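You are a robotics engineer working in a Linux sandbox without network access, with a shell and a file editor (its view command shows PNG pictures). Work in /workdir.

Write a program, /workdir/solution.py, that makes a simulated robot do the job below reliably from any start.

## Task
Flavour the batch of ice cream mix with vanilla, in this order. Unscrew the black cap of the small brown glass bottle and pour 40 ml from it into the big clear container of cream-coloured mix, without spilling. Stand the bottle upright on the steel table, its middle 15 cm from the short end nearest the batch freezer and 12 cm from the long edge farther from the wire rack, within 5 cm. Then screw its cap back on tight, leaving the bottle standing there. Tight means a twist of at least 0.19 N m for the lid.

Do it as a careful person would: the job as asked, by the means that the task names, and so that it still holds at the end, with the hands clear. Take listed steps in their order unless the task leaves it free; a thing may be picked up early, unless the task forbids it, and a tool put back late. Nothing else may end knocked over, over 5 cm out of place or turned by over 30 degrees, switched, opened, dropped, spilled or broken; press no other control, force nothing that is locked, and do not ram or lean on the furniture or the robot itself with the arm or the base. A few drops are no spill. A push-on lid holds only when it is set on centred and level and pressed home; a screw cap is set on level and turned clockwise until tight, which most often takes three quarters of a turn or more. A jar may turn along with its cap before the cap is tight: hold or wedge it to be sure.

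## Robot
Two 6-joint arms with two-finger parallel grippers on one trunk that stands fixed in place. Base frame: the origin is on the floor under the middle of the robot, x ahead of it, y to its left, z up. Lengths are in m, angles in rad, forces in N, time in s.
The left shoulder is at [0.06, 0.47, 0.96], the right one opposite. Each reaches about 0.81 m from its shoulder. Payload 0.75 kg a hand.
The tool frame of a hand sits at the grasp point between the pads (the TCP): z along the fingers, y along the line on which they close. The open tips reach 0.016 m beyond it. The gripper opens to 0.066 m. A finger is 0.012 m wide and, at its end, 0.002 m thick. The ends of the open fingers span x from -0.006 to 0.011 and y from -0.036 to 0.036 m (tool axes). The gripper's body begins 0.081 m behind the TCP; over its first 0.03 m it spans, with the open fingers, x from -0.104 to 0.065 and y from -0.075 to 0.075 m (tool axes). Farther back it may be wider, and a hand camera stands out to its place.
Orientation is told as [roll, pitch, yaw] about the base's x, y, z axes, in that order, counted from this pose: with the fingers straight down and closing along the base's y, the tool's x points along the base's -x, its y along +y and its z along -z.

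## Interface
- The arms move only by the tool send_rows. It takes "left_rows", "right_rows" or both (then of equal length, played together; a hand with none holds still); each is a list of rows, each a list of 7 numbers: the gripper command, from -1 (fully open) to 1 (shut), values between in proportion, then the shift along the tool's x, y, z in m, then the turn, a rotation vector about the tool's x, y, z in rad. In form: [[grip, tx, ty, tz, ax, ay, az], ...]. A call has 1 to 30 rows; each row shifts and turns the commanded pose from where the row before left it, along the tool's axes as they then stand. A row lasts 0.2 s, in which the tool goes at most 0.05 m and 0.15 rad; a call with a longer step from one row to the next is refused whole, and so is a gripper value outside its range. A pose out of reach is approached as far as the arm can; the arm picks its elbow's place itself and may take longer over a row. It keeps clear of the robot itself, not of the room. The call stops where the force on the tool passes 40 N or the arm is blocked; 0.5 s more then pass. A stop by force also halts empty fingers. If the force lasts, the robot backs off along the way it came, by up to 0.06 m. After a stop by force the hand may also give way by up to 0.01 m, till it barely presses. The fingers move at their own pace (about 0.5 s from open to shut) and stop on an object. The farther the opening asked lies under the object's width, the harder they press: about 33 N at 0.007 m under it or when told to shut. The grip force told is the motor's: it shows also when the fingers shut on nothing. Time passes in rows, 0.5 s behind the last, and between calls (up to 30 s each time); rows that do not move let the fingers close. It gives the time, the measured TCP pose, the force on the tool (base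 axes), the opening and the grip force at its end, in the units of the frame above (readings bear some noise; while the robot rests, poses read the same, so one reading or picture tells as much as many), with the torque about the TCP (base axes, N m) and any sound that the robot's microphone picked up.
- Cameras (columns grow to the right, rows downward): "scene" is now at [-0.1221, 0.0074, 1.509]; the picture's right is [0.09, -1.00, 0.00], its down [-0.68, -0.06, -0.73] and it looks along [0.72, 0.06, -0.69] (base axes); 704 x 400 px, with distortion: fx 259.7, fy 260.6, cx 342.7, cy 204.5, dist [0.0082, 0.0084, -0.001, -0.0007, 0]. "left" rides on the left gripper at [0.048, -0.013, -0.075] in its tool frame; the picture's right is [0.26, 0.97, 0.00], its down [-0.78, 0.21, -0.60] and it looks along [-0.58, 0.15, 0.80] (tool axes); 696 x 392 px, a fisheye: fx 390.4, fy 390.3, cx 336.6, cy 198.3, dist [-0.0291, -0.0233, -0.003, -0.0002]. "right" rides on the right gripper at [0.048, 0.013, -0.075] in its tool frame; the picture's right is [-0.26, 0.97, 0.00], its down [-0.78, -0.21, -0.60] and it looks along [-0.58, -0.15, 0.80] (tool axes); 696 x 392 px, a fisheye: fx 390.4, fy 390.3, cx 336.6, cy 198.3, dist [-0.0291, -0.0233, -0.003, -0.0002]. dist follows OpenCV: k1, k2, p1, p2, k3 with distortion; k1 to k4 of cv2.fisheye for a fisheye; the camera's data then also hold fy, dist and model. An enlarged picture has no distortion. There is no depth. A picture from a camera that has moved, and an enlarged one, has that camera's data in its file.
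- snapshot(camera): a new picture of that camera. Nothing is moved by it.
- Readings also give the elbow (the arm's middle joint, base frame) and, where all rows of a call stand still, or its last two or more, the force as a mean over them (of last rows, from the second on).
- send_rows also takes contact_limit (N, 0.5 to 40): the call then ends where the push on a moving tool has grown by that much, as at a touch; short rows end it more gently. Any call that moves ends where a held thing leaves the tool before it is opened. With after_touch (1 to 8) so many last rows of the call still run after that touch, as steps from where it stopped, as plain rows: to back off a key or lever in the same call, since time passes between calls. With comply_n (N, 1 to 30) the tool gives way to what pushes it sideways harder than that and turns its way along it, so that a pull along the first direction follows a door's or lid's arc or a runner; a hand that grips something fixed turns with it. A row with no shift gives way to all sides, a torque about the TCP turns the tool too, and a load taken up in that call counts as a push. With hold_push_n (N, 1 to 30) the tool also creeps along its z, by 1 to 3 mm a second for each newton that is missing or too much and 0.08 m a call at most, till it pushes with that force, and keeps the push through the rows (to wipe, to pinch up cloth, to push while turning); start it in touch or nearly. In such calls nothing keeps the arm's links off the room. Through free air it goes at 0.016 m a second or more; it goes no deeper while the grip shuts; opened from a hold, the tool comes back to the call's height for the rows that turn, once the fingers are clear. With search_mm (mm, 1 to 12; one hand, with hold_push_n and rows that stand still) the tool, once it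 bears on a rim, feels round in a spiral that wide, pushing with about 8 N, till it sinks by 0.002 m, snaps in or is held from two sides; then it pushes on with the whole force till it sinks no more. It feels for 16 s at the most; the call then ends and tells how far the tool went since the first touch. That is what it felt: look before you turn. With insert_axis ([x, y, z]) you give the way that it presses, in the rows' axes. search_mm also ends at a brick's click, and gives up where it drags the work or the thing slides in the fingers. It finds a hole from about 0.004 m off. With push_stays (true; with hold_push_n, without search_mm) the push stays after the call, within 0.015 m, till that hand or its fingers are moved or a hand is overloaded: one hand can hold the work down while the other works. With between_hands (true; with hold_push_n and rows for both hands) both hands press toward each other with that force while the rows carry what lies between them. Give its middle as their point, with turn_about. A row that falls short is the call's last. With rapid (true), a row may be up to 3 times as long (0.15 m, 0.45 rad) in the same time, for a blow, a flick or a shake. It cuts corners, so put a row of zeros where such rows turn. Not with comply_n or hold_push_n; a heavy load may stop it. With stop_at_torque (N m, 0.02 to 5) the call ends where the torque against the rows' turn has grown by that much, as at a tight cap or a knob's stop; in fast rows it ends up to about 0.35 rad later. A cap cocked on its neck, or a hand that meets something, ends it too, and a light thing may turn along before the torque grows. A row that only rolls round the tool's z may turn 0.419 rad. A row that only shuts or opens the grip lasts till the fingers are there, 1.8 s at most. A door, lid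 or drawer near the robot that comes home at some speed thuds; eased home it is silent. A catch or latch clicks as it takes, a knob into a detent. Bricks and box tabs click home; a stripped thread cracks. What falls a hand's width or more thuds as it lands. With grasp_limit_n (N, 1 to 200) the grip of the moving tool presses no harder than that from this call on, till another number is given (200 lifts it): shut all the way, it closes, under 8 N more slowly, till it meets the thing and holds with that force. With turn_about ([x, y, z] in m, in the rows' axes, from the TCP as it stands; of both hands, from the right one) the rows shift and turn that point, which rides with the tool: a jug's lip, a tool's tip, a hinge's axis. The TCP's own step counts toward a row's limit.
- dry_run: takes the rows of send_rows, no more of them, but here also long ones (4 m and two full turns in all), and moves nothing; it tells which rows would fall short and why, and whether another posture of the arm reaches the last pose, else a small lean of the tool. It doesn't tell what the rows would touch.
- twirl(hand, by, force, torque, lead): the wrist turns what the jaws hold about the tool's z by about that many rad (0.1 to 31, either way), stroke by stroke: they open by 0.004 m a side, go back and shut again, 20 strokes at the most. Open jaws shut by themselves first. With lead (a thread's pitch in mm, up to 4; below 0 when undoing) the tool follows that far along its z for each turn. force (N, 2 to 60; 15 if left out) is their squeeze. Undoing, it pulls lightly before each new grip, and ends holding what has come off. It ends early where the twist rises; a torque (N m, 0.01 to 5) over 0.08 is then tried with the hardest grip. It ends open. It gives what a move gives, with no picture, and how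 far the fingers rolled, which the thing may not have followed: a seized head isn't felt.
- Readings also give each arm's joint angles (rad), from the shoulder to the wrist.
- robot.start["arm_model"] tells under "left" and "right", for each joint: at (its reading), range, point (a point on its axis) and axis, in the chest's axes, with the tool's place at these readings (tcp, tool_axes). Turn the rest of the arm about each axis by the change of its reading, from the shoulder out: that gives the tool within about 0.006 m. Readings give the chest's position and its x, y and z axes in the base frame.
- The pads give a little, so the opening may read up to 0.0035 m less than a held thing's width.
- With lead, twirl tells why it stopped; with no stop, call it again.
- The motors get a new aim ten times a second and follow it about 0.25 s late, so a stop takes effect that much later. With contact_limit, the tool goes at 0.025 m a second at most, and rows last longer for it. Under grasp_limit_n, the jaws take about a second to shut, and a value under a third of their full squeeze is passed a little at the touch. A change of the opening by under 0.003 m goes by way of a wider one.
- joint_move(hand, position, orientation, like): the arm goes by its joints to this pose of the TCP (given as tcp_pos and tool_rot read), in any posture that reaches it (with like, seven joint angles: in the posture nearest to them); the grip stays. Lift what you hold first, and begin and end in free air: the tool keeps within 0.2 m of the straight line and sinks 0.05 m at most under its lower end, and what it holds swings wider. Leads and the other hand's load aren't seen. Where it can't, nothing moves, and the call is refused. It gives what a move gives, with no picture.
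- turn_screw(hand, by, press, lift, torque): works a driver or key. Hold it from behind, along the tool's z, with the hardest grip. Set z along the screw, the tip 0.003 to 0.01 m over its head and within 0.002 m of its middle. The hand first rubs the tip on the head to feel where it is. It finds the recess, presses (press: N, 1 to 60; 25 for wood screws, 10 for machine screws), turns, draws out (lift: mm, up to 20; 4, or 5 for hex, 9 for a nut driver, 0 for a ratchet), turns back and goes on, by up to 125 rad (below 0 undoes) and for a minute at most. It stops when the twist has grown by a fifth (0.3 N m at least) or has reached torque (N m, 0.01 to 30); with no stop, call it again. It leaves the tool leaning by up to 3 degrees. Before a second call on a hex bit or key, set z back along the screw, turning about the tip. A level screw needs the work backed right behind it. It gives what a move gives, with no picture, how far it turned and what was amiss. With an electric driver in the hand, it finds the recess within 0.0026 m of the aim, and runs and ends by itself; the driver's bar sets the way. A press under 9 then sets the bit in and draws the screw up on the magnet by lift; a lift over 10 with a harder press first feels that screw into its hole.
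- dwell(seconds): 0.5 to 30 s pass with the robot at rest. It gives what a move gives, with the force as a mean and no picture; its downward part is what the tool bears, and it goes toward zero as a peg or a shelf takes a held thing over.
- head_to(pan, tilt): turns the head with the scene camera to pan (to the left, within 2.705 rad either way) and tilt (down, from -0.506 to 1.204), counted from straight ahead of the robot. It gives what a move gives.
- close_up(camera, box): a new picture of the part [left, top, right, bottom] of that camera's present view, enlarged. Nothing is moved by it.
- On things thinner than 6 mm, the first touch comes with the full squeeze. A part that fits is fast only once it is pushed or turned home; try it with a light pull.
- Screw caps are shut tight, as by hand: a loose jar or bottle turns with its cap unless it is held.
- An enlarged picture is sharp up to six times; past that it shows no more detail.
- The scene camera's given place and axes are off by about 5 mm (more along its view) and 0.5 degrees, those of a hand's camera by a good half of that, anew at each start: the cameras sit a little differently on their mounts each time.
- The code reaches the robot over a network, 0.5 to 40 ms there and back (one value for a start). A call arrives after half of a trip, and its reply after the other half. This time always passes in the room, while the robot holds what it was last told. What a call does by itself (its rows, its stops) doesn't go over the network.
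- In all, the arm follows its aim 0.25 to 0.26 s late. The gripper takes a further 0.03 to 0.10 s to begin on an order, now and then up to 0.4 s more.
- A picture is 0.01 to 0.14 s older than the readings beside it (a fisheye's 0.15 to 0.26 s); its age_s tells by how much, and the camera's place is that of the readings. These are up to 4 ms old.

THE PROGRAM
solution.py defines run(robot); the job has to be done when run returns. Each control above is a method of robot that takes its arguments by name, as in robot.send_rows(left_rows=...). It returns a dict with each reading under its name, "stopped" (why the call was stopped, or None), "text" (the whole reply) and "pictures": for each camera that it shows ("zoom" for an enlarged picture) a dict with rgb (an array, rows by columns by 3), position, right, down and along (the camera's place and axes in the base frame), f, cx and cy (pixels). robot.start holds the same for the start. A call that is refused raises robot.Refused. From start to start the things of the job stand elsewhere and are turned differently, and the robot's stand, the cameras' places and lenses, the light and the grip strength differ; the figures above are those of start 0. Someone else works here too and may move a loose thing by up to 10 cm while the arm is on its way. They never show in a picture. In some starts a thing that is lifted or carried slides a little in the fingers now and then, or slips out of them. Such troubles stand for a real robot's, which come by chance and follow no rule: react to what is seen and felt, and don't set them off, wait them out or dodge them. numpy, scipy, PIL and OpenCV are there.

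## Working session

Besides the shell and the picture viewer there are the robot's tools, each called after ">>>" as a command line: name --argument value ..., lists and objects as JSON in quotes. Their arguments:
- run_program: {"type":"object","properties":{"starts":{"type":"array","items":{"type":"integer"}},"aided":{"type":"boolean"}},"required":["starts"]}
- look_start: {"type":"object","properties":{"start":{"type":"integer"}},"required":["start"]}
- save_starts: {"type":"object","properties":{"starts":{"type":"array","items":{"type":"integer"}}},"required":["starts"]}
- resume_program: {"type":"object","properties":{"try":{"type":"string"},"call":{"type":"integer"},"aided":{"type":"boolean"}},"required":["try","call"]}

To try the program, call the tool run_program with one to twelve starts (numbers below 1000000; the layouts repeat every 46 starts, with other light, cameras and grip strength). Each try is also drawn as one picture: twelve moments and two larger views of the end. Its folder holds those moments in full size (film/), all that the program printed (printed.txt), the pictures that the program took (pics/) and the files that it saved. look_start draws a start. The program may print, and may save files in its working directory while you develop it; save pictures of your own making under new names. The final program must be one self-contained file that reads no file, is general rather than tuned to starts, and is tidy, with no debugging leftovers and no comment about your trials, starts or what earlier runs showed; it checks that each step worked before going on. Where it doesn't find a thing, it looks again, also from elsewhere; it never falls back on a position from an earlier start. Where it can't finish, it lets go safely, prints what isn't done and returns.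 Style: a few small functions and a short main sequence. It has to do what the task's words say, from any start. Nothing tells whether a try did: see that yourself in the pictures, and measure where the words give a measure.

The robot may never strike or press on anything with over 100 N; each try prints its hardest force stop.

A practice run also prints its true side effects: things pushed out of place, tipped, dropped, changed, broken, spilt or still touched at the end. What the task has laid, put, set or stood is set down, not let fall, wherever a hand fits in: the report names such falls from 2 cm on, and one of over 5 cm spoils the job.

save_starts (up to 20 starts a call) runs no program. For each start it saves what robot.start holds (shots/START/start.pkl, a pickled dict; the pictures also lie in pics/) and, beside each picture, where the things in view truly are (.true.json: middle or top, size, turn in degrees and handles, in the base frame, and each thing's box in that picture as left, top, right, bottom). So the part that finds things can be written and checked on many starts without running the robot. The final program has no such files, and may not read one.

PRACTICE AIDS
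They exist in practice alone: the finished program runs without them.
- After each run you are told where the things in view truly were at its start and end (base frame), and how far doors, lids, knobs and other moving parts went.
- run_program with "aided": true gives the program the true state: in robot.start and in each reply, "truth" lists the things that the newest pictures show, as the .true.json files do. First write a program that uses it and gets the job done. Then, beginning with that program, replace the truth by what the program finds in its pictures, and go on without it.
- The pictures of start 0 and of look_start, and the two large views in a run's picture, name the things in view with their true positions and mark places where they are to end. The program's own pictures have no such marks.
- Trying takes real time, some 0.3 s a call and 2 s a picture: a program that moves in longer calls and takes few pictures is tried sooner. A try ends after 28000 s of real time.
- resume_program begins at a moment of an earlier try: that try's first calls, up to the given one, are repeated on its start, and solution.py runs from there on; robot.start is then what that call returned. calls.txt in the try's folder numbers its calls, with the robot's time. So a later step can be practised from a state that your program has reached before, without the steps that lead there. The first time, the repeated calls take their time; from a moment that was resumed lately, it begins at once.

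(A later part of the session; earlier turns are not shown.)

View /workdir/pics/m0.png

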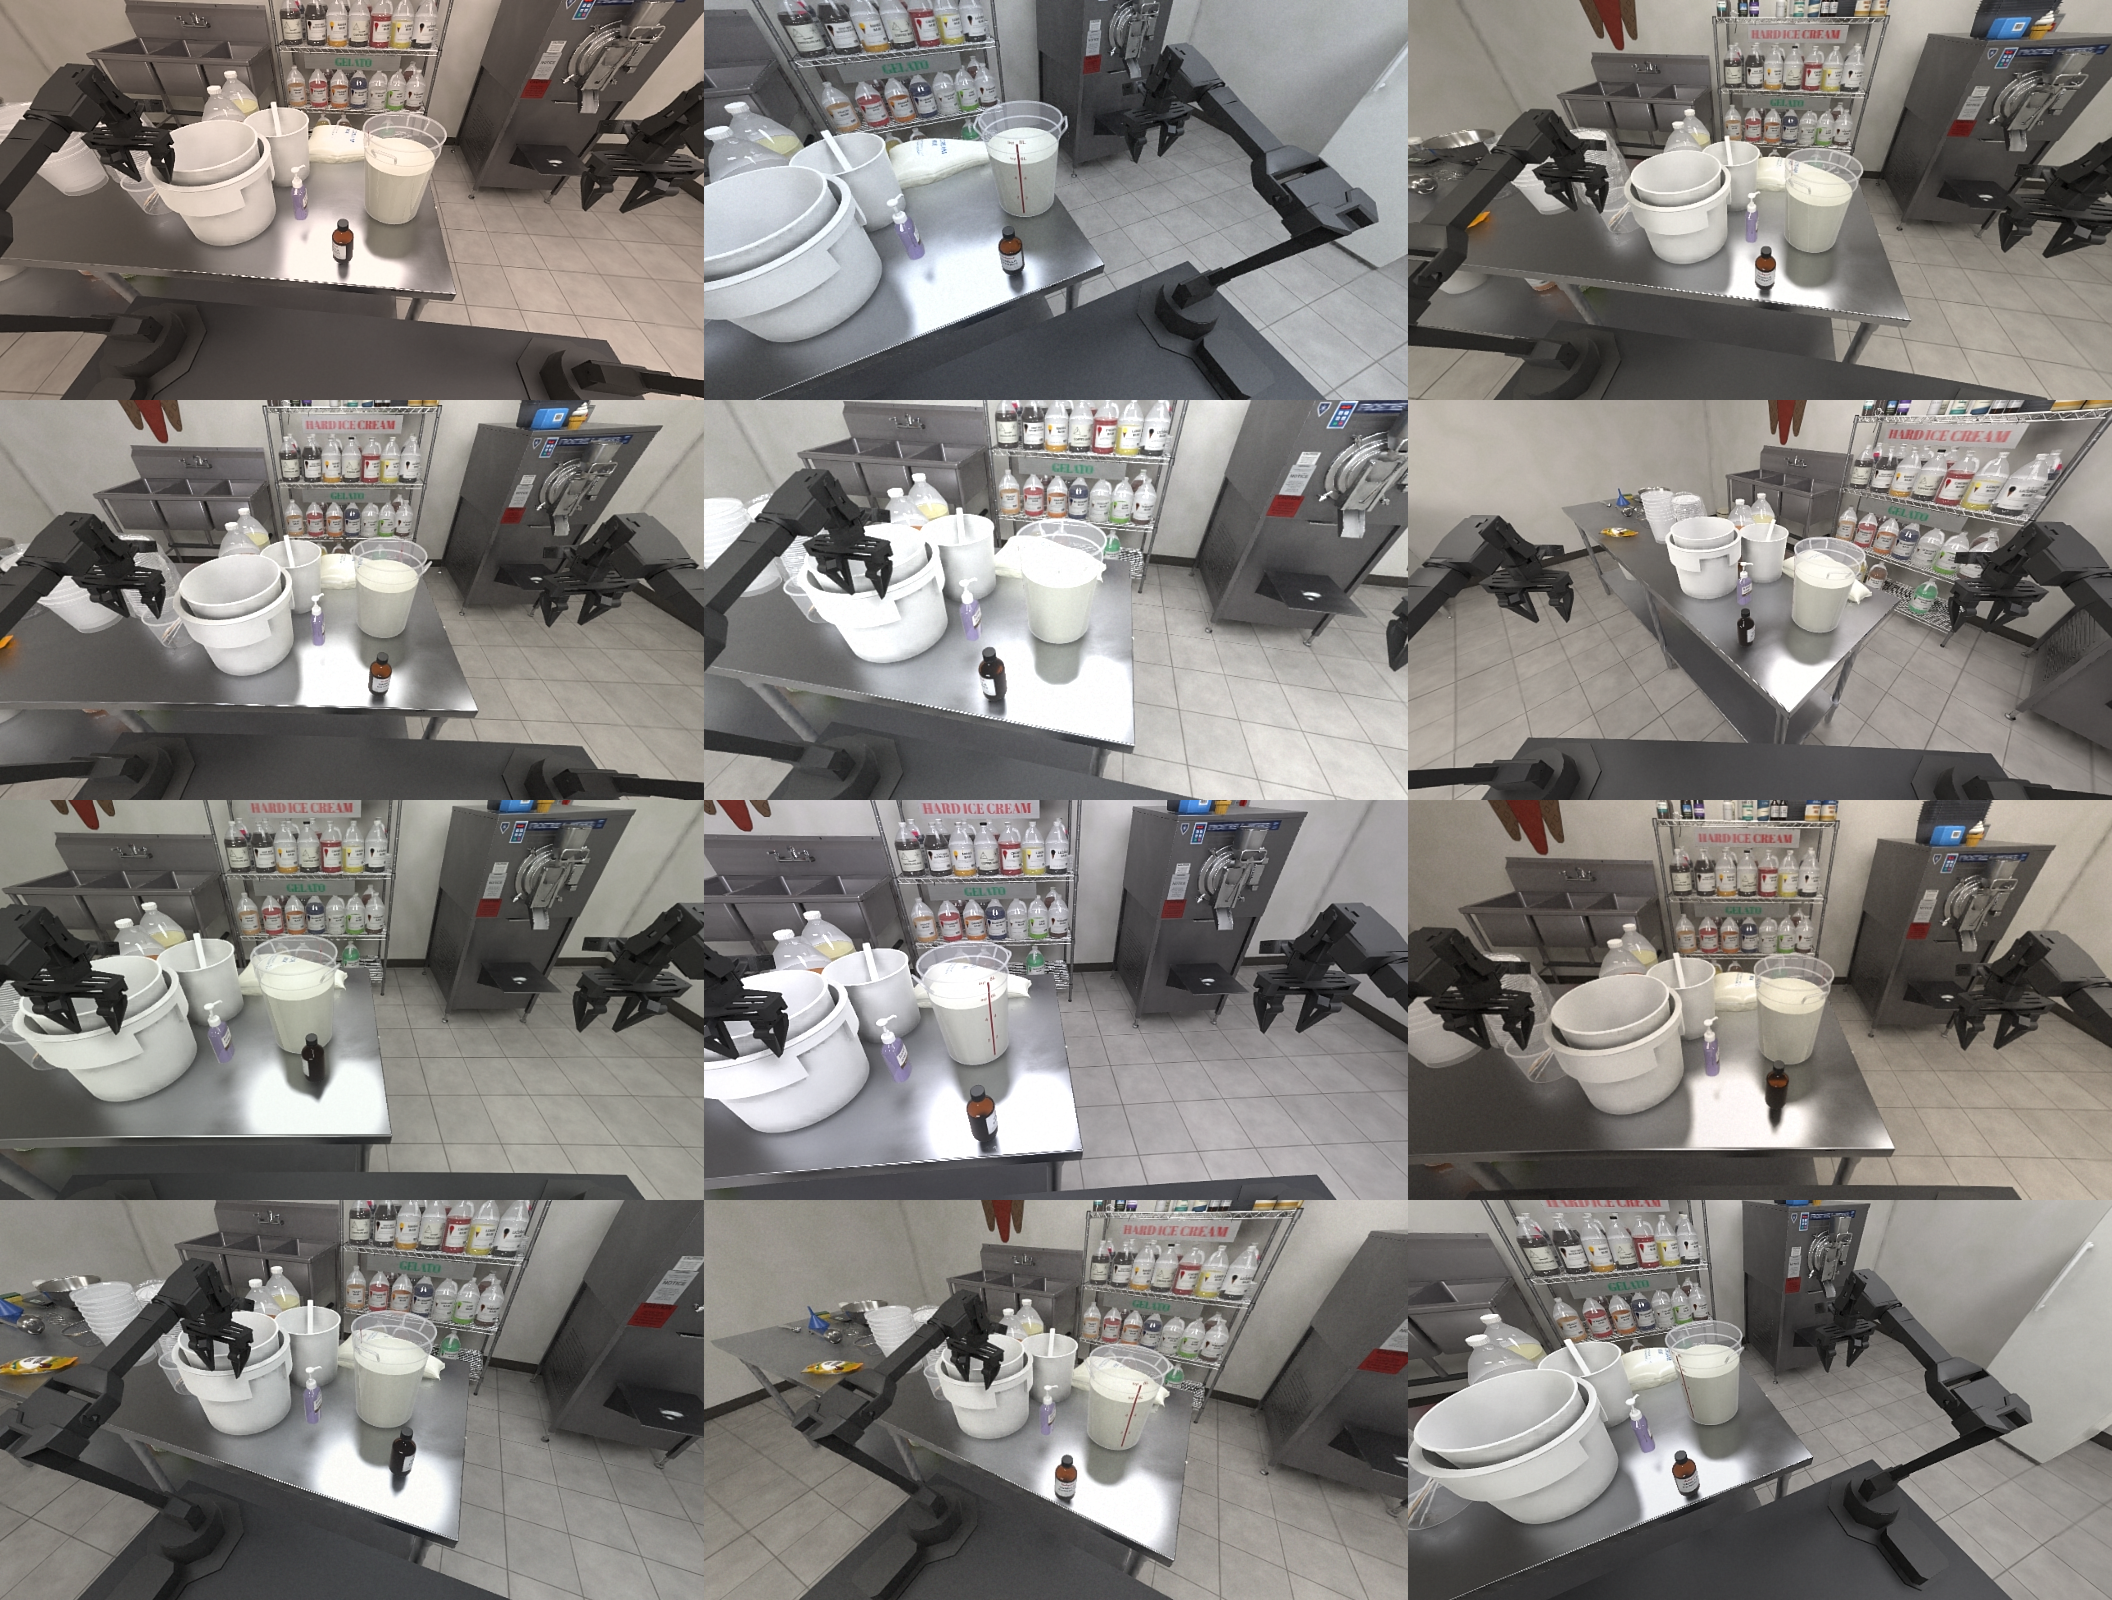

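View /workdir/pics/m1.png

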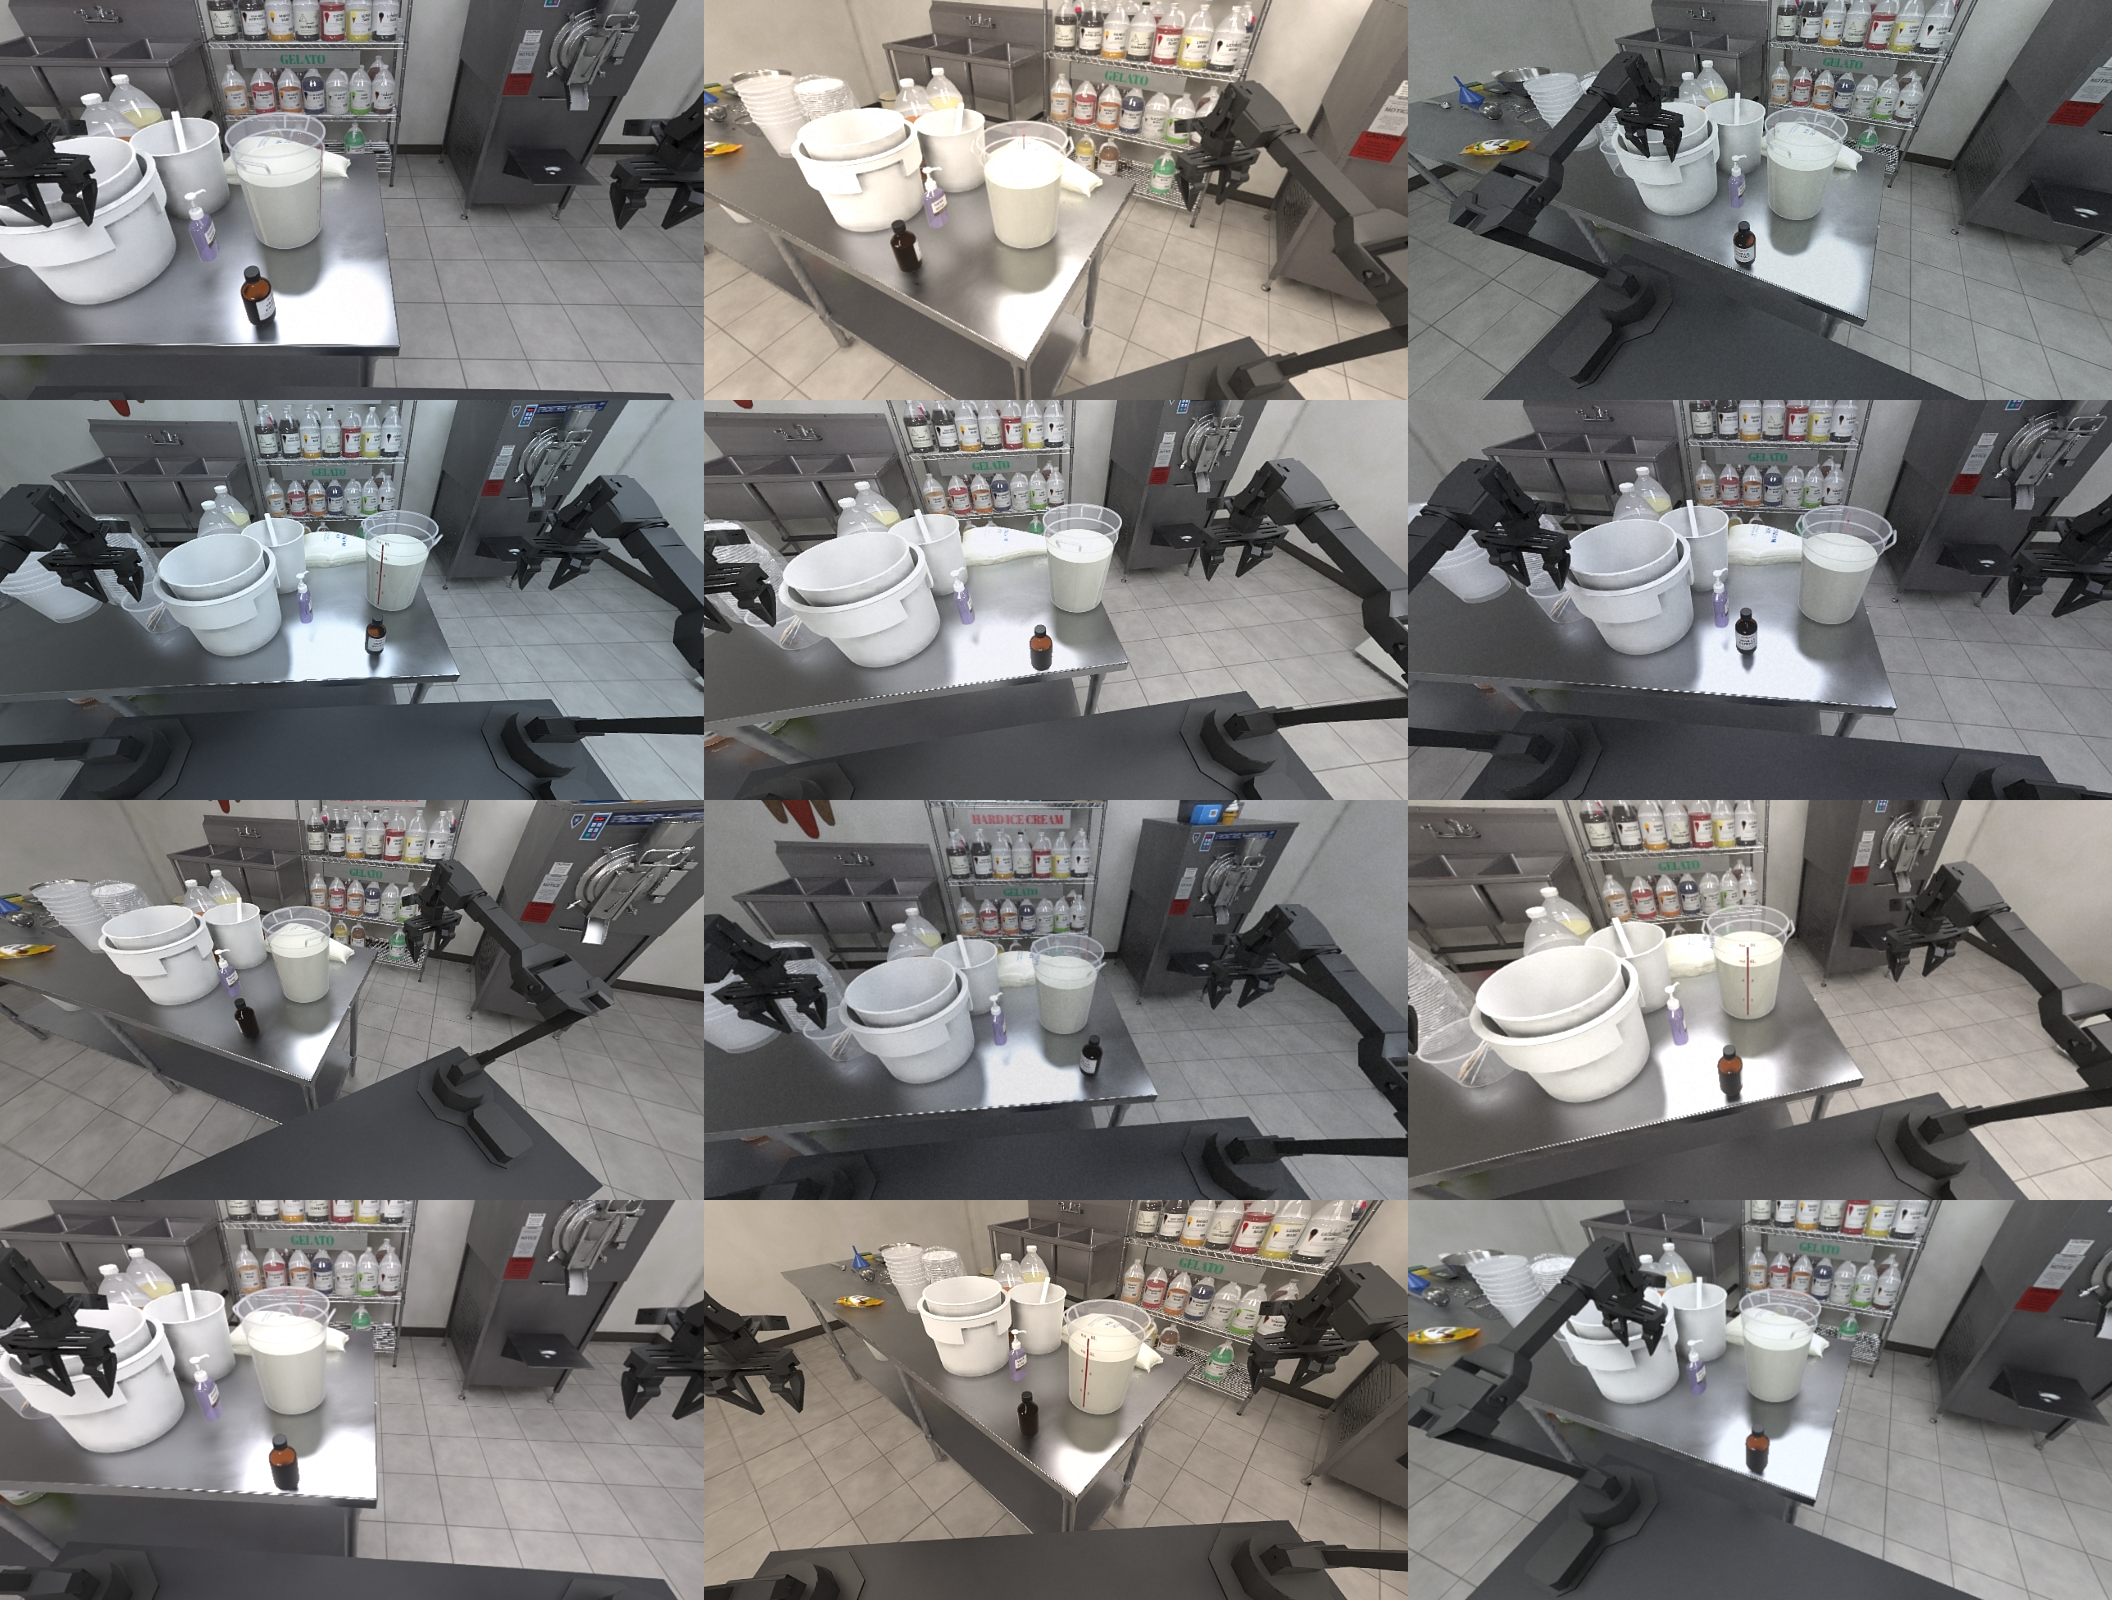

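View /workdir/pics/m2.png

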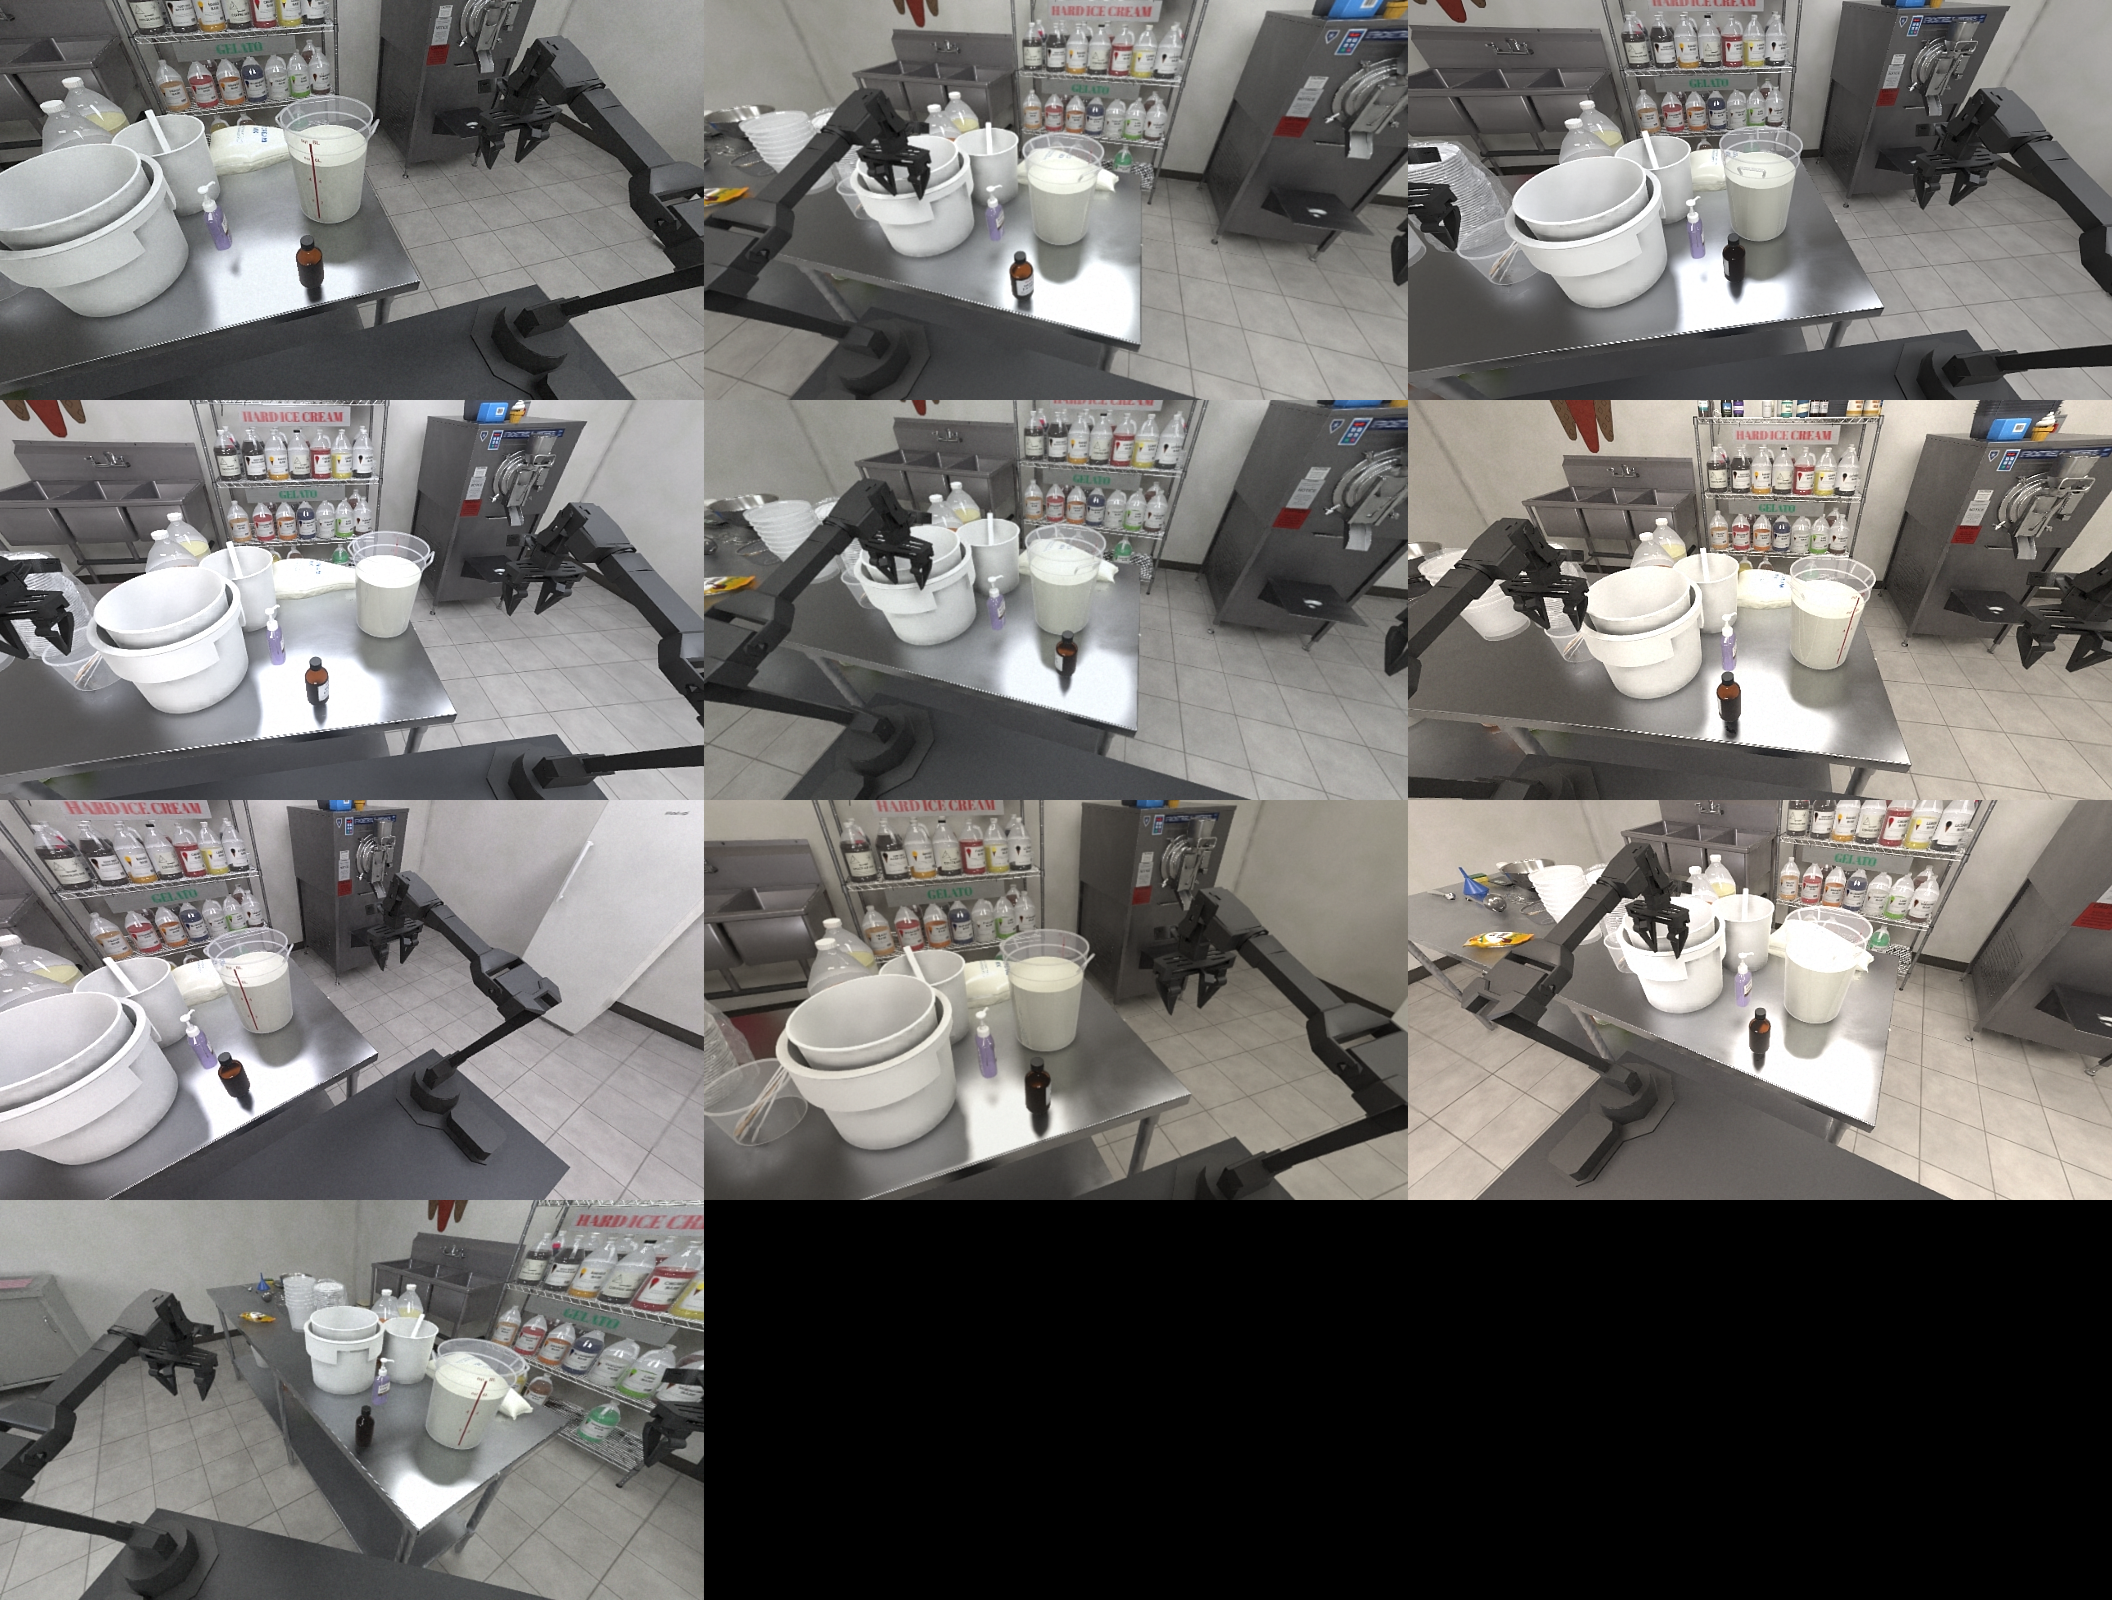

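```bash
cd /workdir; cat > solution.py <<'E'
import numpy as np, time
def show(tag,r):
    print(tag, {k:(v if k not in('pictures','text','truth','arm_model') else '..') for k,v in r.items()})
    print('  pics',{c:{a:(np.round(b,4).tolist() if a not in ('rgb','model') else getattr(b,'shape',b)) for a,b in p.items()} for c,p in r.get('pictures',{}).items()})
def run(robot):
    s=robot.start
    T={t['name']:t for t in s['truth']} if isinstance(s['truth'],list) else s['truth']
    print(s['truth'])
    b=T['vanilla extract bottle']['box']
    cx,cy=(b[0]+b[2])/2,(b[1]+b[3])/2-5
    t=time.time()
    r=robot.close_up(camera='scene',box=[cx-52,cy-30,cx+52,cy+30]); show('cu',r); print(r['text'],time.time()-t)
    r=robot.close_up(camera='scene',box=[cx-30,cy-30,cx+30,cy+30]); show('cu',r); print(r['text'],time.time()-t)
    b=T['clear mix container']['box']
    r=robot.close_up(camera='scene',box=[b[0]-20,b[1]-10,b[2]+20,b[3]+10]); show('cu',r)
    t=time.time()
    r=robot.send_rows(right_rows=[[-1,0,0,-0.02,0,0,0]]*3); show('rows',r); print(r['text'],time.time()-t)
    t=time.time()
    r=robot.dry_run(right_rows=[[-1,-0.5,0,0,0,0,0]]); show('dry',r); print(r['text'],time.time()-t)
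    r=robot.head_to(pan=-0.1,tilt=0.8); show('head',r); print(r['text'],time.time()-t)
    r=robot.dwell(seconds=0.5); show('dwell',r); print(r['text'],time.time()-t)
    r=robot.snapshot(camera='right'); show('snap',r); print(r['text'],time.time()-t)
    r=robot.close_up(camera='right',box=[200,100,500,300]); show('cu',r); print(r['text'],time.time()-t)
E
```

```text
(no output)
```

>>> run_program --starts '[0]' --aided true

```text
start 0: the program crashed; ended at 0 s after 0 calls; force stops 0; side effects: none; picture: runs/004_start0/film.png
truly, at the start (base frame, m): vanilla extract bottle middle [0.321, 0.051, 0.957], turned -145.0 degrees; clear mix container middle [0.545, -0.095, 1.032], turned 95.0 degrees; big white pail middle [0.45, 0.421, 1.007], turned -20.0 degrees; tall white ice cream tub middle [0.45, 0.421, 1.027], turned -90.0 degrees; white tasting spoon middle [0.471, 0.661, 0.951], turned -50.0 degrees; soap pump middle [0.479, 0.2, 1.066], slid to -0.0 (shut 0.0, open 0.013); white tasting spoon middle [0.48, 0.678, 0.946], turned -58.0 degrees; caramel-stained tasting spoon middle [0.491, 0.686, 0.943], turned -66.0 degrees; tub of tasting spoons middle [0.49, 0.688, 0.946], turned -90.0 degrees; lilac hand soap middle [0.475, 0.203, 0.965], turned 2.0 degrees; lid middle [0.321, 0.051, 1.021], turned -145.0 degrees; lid middle [0.745, 0.528, 1.183], turned -80.0 degrees
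truly, at the end (base frame, m): vanilla extract bottle middle [0.321, 0.051, 0.957], turned -145.0 degrees; clear mix container middle [0.545, -0.095, 1.032], turned 95.0 degrees; big white pail middle [0.45, 0.421, 1.007], turned -20.0 degrees; tall white ice cream tub middle [0.45, 0.421, 1.027], turned -90.0 degrees; white tasting spoon middle [0.471, 0.661, 0.951], turned -50.0 degrees; soap pump middle [0.479, 0.2, 1.066], slid to -0.0 (shut 0.0, open 0.013); white tasting spoon middle [0.48, 0.678, 0.946], turned -58.0 degrees; caramel-stained tasting spoon middle [0.491, 0.686, 0.943], turned -66.0 degrees; tub of tasting spoons middle [0.49, 0.688, 0.946], turned -90.0 degrees; lilac hand soap middle [0.475, 0.203, 0.965], turned 2.0 degrees; lid middle [0.321, 0.051, 1.021], turned -145.0 degrees; lid middle [0.745, 0.528, 1.183], turned -80.0 degrees
truly, parts that move: soap pump slides from 0 (shut) to 13 (open) mm: -0 at the start, -0 to -0 on the way, -0 at the end
[{'name': 'vanilla extract bottle', 'centre': [0.321, 0.051, 0.957], 'size': [0.059, 0.059, 0.135], 'yaw': -145.0, 'tilt': 0, 'foot_top_z': [0.89, 1.025]}, {'name': 'clear mix container', 'centre': [0.545, -0.095, 1.032], 'size': [0.218, 0.245, 0.284], 'yaw': 95.0, 'tilt': 0, 'foot_top_z': [0.89, 1.174]}, {'name': 'big white pail', 'centre': [0.45, 0.421, 1.007], 'size': [0.31, 0.31, 0.235], 'yaw': -20.0, 'tilt': 0, 'foot_top_z': [0.89, 1.125]}, {'name': 'tall white ice cream tub', 'centre': [0.45, 0.421, 1.027], 'size': [0.25, 0.246, 0.266], 'yaw': -90.0, 'tilt': 0, 'foot_top_z': [0.894, 1.16]}, {'name': 'white tasting spoon', 'centre': [0.471, 0.661, 0.951], 'size': [0.166, 0.022, 0.004], 'yaw': -50.0, 'tilt': 48, 'foot_top_z': [0.889, 1.014]}, {'name': 'soap pump', 'centre': [0.479, 0.2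, 1.066], 'handles': [[0.475, 0.203, 1.072]], 'moves': 'slides', 'axis': [0.0, 0.0, -1.0], 'now': -0.0, 'shut_open': [0.0, 0.013]}, {'name': 'white tasting spoon', 'centre': [0.48, 0.678, 0.946], 'size': [0.166, 0.022, 0.004], 'yaw': -58.0, 'tilt': 41, 'foot_top_z': [0.889, 1.002]}, {'name': 'caramel-stained tasting spoon', 'centre': [0.491, 0.686, 0.943], 'size': [0.166, 0.022, 0.004], 'yaw': -66.0, 'tilt': 38, 'foot_top_z': [0.89, 0.996]}, {'name': 'tub of tasting spoons', 'centre': [0.49, 0.688, 0.946], 'size': [0.146, 0.146, 0.112], 'yaw': -90.0, 'tilt': 0, 'foot_top_z': [0.89, 1.002]}, {'name': 'lilac hand soap', 'centre': [0.475, 0.203, 0.965], 'size': [0.066, 0.044, 0.151], 'yaw': 2.0, 'tilt': 0, 'foot_top_z': [0.89, 1.041]}, {'name': 'lid', 'centre': [0.321, 0.051, 1.021], 'size': [0.029, 0.029, 0.015], 'yaw': -145.0, 'tilt': 0, 'foot_top_z': [1.013, 1.028]}, {'name': 'lid', 'centre': [0.745, 0.528, 1.183], 'size': [0.043, 0.043, 0.014], 'yaw': -80.0, 'tilt': 0, 'foot_top_z': [1.176, 1.19]}]
Traceback (most recent call last):
  File "solution.py", line 9, in run
    b=T['vanilla extract bottle']['box']
      ~~~~~~~~~~~~~~~~~~~~~~~~~~~^^^^^^^
KeyError: 'box'
```

```bash
cd /workdir; python3 - <<'E'
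s=open('solution.py').read()
s=s.replace("    print(s['truth'])\n","""    import os; print(os.getcwd(), os.listdir('.'))
    P=s['pictures']['scene']
    def pr(p):
        d=np.array(p)-P['position']; z=d@P['along']
        return P['cx']+P['f']*(d@P['right'])/z, P['cy']+P['f']*(d@P['down'])/z
""")
s=s.replace("""    b=T['vanilla extract bottle']['box']
    cx,cy=(b[0]+b[2])/2,(b[1]+b[3])/2-5
""","    cx,cy=pr(T['vanilla extract bottle']['centre'])\n")
s=s.replace("b=T['clear mix container']['box']","b=[362,111,446,224]")
open('solution.py','w').write(s)
E
```

```text
(no output)
```

>>> run_program --starts '[0]' --aided true

```text
start 0: the program ran to its end; ended at 4 s after 9 calls; force stops 0; side effects: none; picture: runs/005_start0/film.png
truly, at the start (base frame, m): vanilla extract bottle middle [0.321, 0.051, 0.957], turned -145.0 degrees; clear mix container middle [0.545, -0.095, 1.032], turned 95.0 degrees; big white pail middle [0.45, 0.421, 1.007], turned -20.0 degrees; tall white ice cream tub middle [0.45, 0.421, 1.027], turned -90.0 degrees; white tasting spoon middle [0.471, 0.661, 0.951], turned -50.0 degrees; soap pump middle [0.479, 0.2, 1.066], slid to -0.0 (shut 0.0, open 0.013); white tasting spoon middle [0.48, 0.678, 0.946], turned -58.0 degrees; caramel-stained tasting spoon middle [0.491, 0.686, 0.943], turned -66.0 degrees; tub of tasting spoons middle [0.49, 0.688, 0.946], turned -90.0 degrees; lilac hand soap middle [0.475, 0.203, 0.965], turned 2.0 degrees; lid middle [0.321, 0.051, 1.021], turned -145.0 degrees; lid middle [0.745, 0.528, 1.183], turned -80.0 degrees
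truly, at the end (base frame, m): vanilla extract bottle middle [0.321, 0.051, 0.957], turned -145.0 degrees; clear mix container middle [0.545, -0.095, 1.032], turned 95.0 degrees; big white pail middle [0.45, 0.421, 1.007], turned -20.0 degrees; tall white ice cream tub middle [0.45, 0.421, 1.027], turned -90.0 degrees; white tasting spoon middle [0.471, 0.661, 0.951], turned -50.0 degrees; soap pump middle [0.479, 0.2, 1.066], slid to -0.0 (shut 0.0, open 0.013); white tasting spoon middle [0.48, 0.678, 0.946], turned -58.0 degrees; caramel-stained tasting spoon middle [0.491, 0.686, 0.943], turned -66.0 degrees; tub of tasting spoons middle [0.49, 0.688, 0.946], turned -90.0 degrees; white tasting spoon middle [0.504, 0.689, 0.946], turned -74.0 degrees; lilac hand soap middle [0.475, 0.203, 0.965], turned 2.0 degrees; lid middle [0.321, 0.051, 1.021], turned -145.0 degrees; lid middle [0.745, 0.528, 1.183], turned -80.0 degrees
truly, parts that move: soap pump slides from 0 (shut) to 13 (open) mm: -0 at the start, -0 to -0 on the way, -0 at the end
17, 0.39, -1.01], 'left_wrist_torque': [-0.04, -0.26, -0.02], 'left_grip_width': 0.0659, 'left_gripper_force': 0.1, 'left_joint angles': [-0.002, -0.335, 0.0, 1.574, -0.002, 1.902, 0.002], 'left_elbow': [0.0171, 0.4699, 1.2628], 'right_tcp_pos': [0.2994, -0.4701, 1.2194], 'right_tool_rot': [0.0, -0.001, -0.004], 'right_contact_force': [-7.4, 0.0, -10.2], 'right_mean force': [-7.13, 0.24, -10.91], 'right_wrist_torque': [-0.01, -0.39, 0.0], 'right_grip_width': 0.0659, 'right_gripper_force': 0.0, 'right_joint angles': [0.0, -0.257, 0.0, 1.288, 0.0, 2.108, 0.002], 'right_elbow': [0.042, -0.4701, 1.2647], 'chest position': [0.0, 0.0003, 0.96], 'chest axes': [[1.0, 0.0, 0.0], [0.0, 1.0, 0.0], [0.0, 0.0, 1.0]], 'head pan, tilt':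 [-0.098, 0.799], 'truth': '..', 'pictures': '..'}
  pics {}
t: 3.6
left_tcp_pos: [0.3015, 0.471, 1.161]
left_tool_rot: [0.002, -0.002, 0.005]
left_contact_force: [-0.6, -0.2, -1.7]
left_mean force: [-0.17, 0.39, -1.01]
left_wrist_torque: [-0.04, -0.26, -0.02]
left_grip_width: 0.0659
left_gripper_force: 0.1
left_joint angles: [-0.002, -0.335, 0.0, 1.574, -0.002, 1.902, 0.002]
left_elbow: [0.0171, 0.4699, 1.2628]
right_tcp_pos: [0.2994, -0.4701, 1.2194]
right_tool_rot: [0.0, -0.001, -0.004]
right_contact_force: [-7.4, 0.0, -10.2]
right_mean force: [-7.13, 0.24, -10.91]
right_wrist_torque: [-0.01, -0.39, 0.0]
right_grip_width: 0.0659
right_gripper_force: 0.0
right_joint angles: [0.0, -0.257, 0.0, 1.288, 0.0, 2.108, 0.002]
right_elbow: [0.042, -0.4701, 1.2647]
chest position: [0.0, 0.0003, 0.96]
chest axes: [[1.0, 0.0, 0.0], [0.0, 1.0, 0.0], [0.0, 0.0, 1.0]]
head pan, tilt: [-0.098, 0.799] 2.277379035949707
snap {'stopped': None, 'text': '..', 'taken': '', 'truth': '..', 'pictures': '..'}
  pics {'right': {'position': [0.2509, -0.4581, 1.2943], 'right': [0.2595, 0.9657, 0.0016], 'down': [0.7733, -0.2088, 0.5987], 'along': [0.5786, -0.1542, -0.8009], 'f': 390.4, 'cx': 336.6, 'cy': 198.3, 'fy': 390.3, 'dist': [-0.0291, -0.0233, -0.003, -0.0002], 'model': 'fisheye', 'age_s': 0.186, 'rgb': (392, 696, 3)}}
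taken 3.901688575744629
cu {'stopped': None, 'text': '..', '2.13 times; it has an f, cx and cy of its own': '', 'truth': '..', 'pictures': '..'}
  pics {'zoom': {'position': [0.2509, -0.4581, 1.2943], 'right': [0.2595, 0.9657, 0.0016], 'down': [0.7733, -0.2088, 0.5987], 'along': [0.5786, -0.1542, -0.8009], 'f': 831.3, 'cx': 312.9, 'cy': 343.6, 'age_s': 0.179, 'rgb': (696, 696, 3)}}
2.13 times; it has an f, cx and cy of its own 5.050490856170654
```

```bash
cd /workdir; ls runs/005_start0 runs/005_start0/pics; cat runs/005_start0/calls.txt; grep -v -E '^(left|right|chest|t:)' runs/005_start0/printed.txt | cut -c1-420
```

```text
runs/005_start0:
calls.txt
film
film.png
pics
printed.txt
solution.py

runs/005_start0/pics:
000_left.json
000_left.png
000_right.json
000_right.png
000_scene.json
000_scene.png
001_zoom.json
001_zoom.png
002_zoom.json
002_zoom.png
003_zoom.json
003_zoom.png
008_right.json
008_right.png
009_zoom.json
009_zoom.png
1 0.1 s close_up
2 0.1 s close_up
3 0.2 s close_up
4 1.3 s send_rows
5 1.4 s dry_run
6 2.5 s head_to
7 3.6 s dwell
8 3.6 s snapshot
9 3.7 s close_up
/workdir/runs/005_start0 ['.link', 'solution.py', 'printed.txt', 'pics']
cu {'stopped': None, 'text': '..', '6.63 times; it has an f, cx and cy of its own': '', 'truth': '..', 'pictures': '..'}
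  pics {'zoom': {'position': [-0.1221, 0.0074, 1.509], 'right': [0.087, -0.9962, 0.0], 'down': [-0.6838, -0.0597, -0.7272], 'along': [0.7245, 0.0632, -0.6864], 'f': 1722.4, 'cx': 363.8, 'cy': -35.9, 'age_s': 0.041, 'rgb': (397, 704, 3)}}
6.63 times; it has an f, cx and cy of its own 0.8965189456939697
cu {'stopped': None, 'text': '..', '6.63 times; it has an f, cx and cy of its own': '', 'truth': '..', 'pictures': '..'}
  pics {'zoom': {'position': [-0.1221, 0.0074, 1.509], 'right': [0.087, -0.9962, 0.0], 'down': [-0.6838, -0.0597, -0.7272], 'along': [0.7245, 0.0632, -0.6864], 'f': 1722.4, 'cx': 363.8, 'cy': -35.9, 'age_s': 0.024, 'rgb': (397, 704, 3)}}
6.63 times; it has an f, cx and cy of its own 1.4524648189544678
cu {'stopped': None, 'text': '..', '3.00 times; it has an f, cx and cy of its own': '', 'truth': '..', 'pictures': '..'}
  pics {'zoom': {'position': [-0.1221, 0.0074, 1.509], 'right': [0.087, -0.9962, 0.0], 'down': [-0.6838, -0.0597, -0.7272], 'along': [0.7245, 0.0632, -0.6864], 'f': 779.3, 'cx': 168.2, 'cy': 308.4, 'age_s': 0.041, 'rgb': (397, 704, 3)}}
rows {'stopped': None, 'text': '..', 't': 1.3, 'left_tcp_pos': [0.3015, 0.471, 1.161], 'left_tool_rot': [0.002, -0.004, 0.005], 'left_contact_force': [-0.1, -0.1, -1.6], 'left_wrist_torque': [-0.06, -0.35, -0.01], 'left_grip_width': 0.0659, 'left_gripper_force': 0.2, 'left_joint angles': [-0.002, -0.335, 0.0, 1.574, -0.002, 1.901, 0.002], 'left_elbow': [0.0171, 0.4699, 1.2628], 'right_tcp_pos': [0.2992, -0.47, 1.2186
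  pics {}
head pan, tilt: [0.087, 0.756] 1.1535475254058838
dry {'stopped': None, 'text': '..', 'right hand would fall short': 'row 1 (row 1: joint 5 at its end (1 is at the shoulder); short by 0.381 m and 0.0 rad; no clear posture reaches the last pose from here)', 'truth': '..', 'pictures': '..'}
  pics {}
head {'stopped': None, 'text': '..', 't': 2.5, 'left_tcp_pos': [0.3015, 0.471, 1.161], 'left_tool_rot': [0.002, -0.002, 0.005], 'left_contact_force': [-1.0, 1.0, -1.0], 'left_wrist_torque': [-0.06, -0.31, -0.01], 'left_grip_width': 0.0659, 'left_gripper_force': 0.0, 'left_joint angles': [-0.002, -0.335, 0.0, 1.574, -0.002, 1.901, 0.002], 'left_elbow': [0.0171, 0.4699, 1.2628], 'right_tcp_pos': [0.2994, -0.47, 1.2193]
  pics {}
head pan, tilt: [-0.098, 0.799] 1.348327875137329
dwell {'stopped': None, 'text': '..', 't': 3.6, 'left_tcp_pos': [0.3015, 0.471, 1.161], 'left_tool_rot': [0.002, -0.002, 0.005], 'left_contact_force': [-0.6, -0.2, -1.7], 'left_mean force': [-0.17, 0.39, -1.01], 'left_wrist_torque': [-0.04, -0.26, -0.02], 'left_grip_width': 0.0659, 'left_gripper_force': 0.1, 'left_joint angles': [-0.002, -0.335, 0.0, 1.574, -0.002, 1.902, 0.002], 'left_elbow': [0.0171, 0.4699, 1.2628
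  pics {}
head pan, tilt: [-0.098, 0.799] 2.277379035949707
snap {'stopped': None, 'text': '..', 'taken': '', 'truth': '..', 'pictures': '..'}
  pics {'right': {'position': [0.2509, -0.4581, 1.2943], 'right': [0.2595, 0.9657, 0.0016], 'down': [0.7733, -0.2088, 0.5987], 'along': [0.5786, -0.1542, -0.8009], 'f': 390.4, 'cx': 336.6, 'cy': 198.3, 'fy': 390.3, 'dist': [-0.0291, -0.0233, -0.003, -0.0002], 'model': 'fisheye', 'age_s': 0.186, 'rgb': (392, 696, 3)}}
taken 3.901688575744629
cu {'stopped': None, 'text': '..', '2.13 times; it has an f, cx and cy of its own': '', 'truth': '..', 'pictures': '..'}
  pics {'zoom': {'position': [0.2509, -0.4581, 1.2943], 'right': [0.2595, 0.9657, 0.0016], 'down': [0.7733, -0.2088, 0.5987], 'along': [0.5786, -0.1542, -0.8009], 'f': 831.3, 'cx': 312.9, 'cy': 343.6, 'age_s': 0.179, 'rgb': (696, 696, 3)}}
2.13 times; it has an f, cx and cy of its own 5.050490856170654
```

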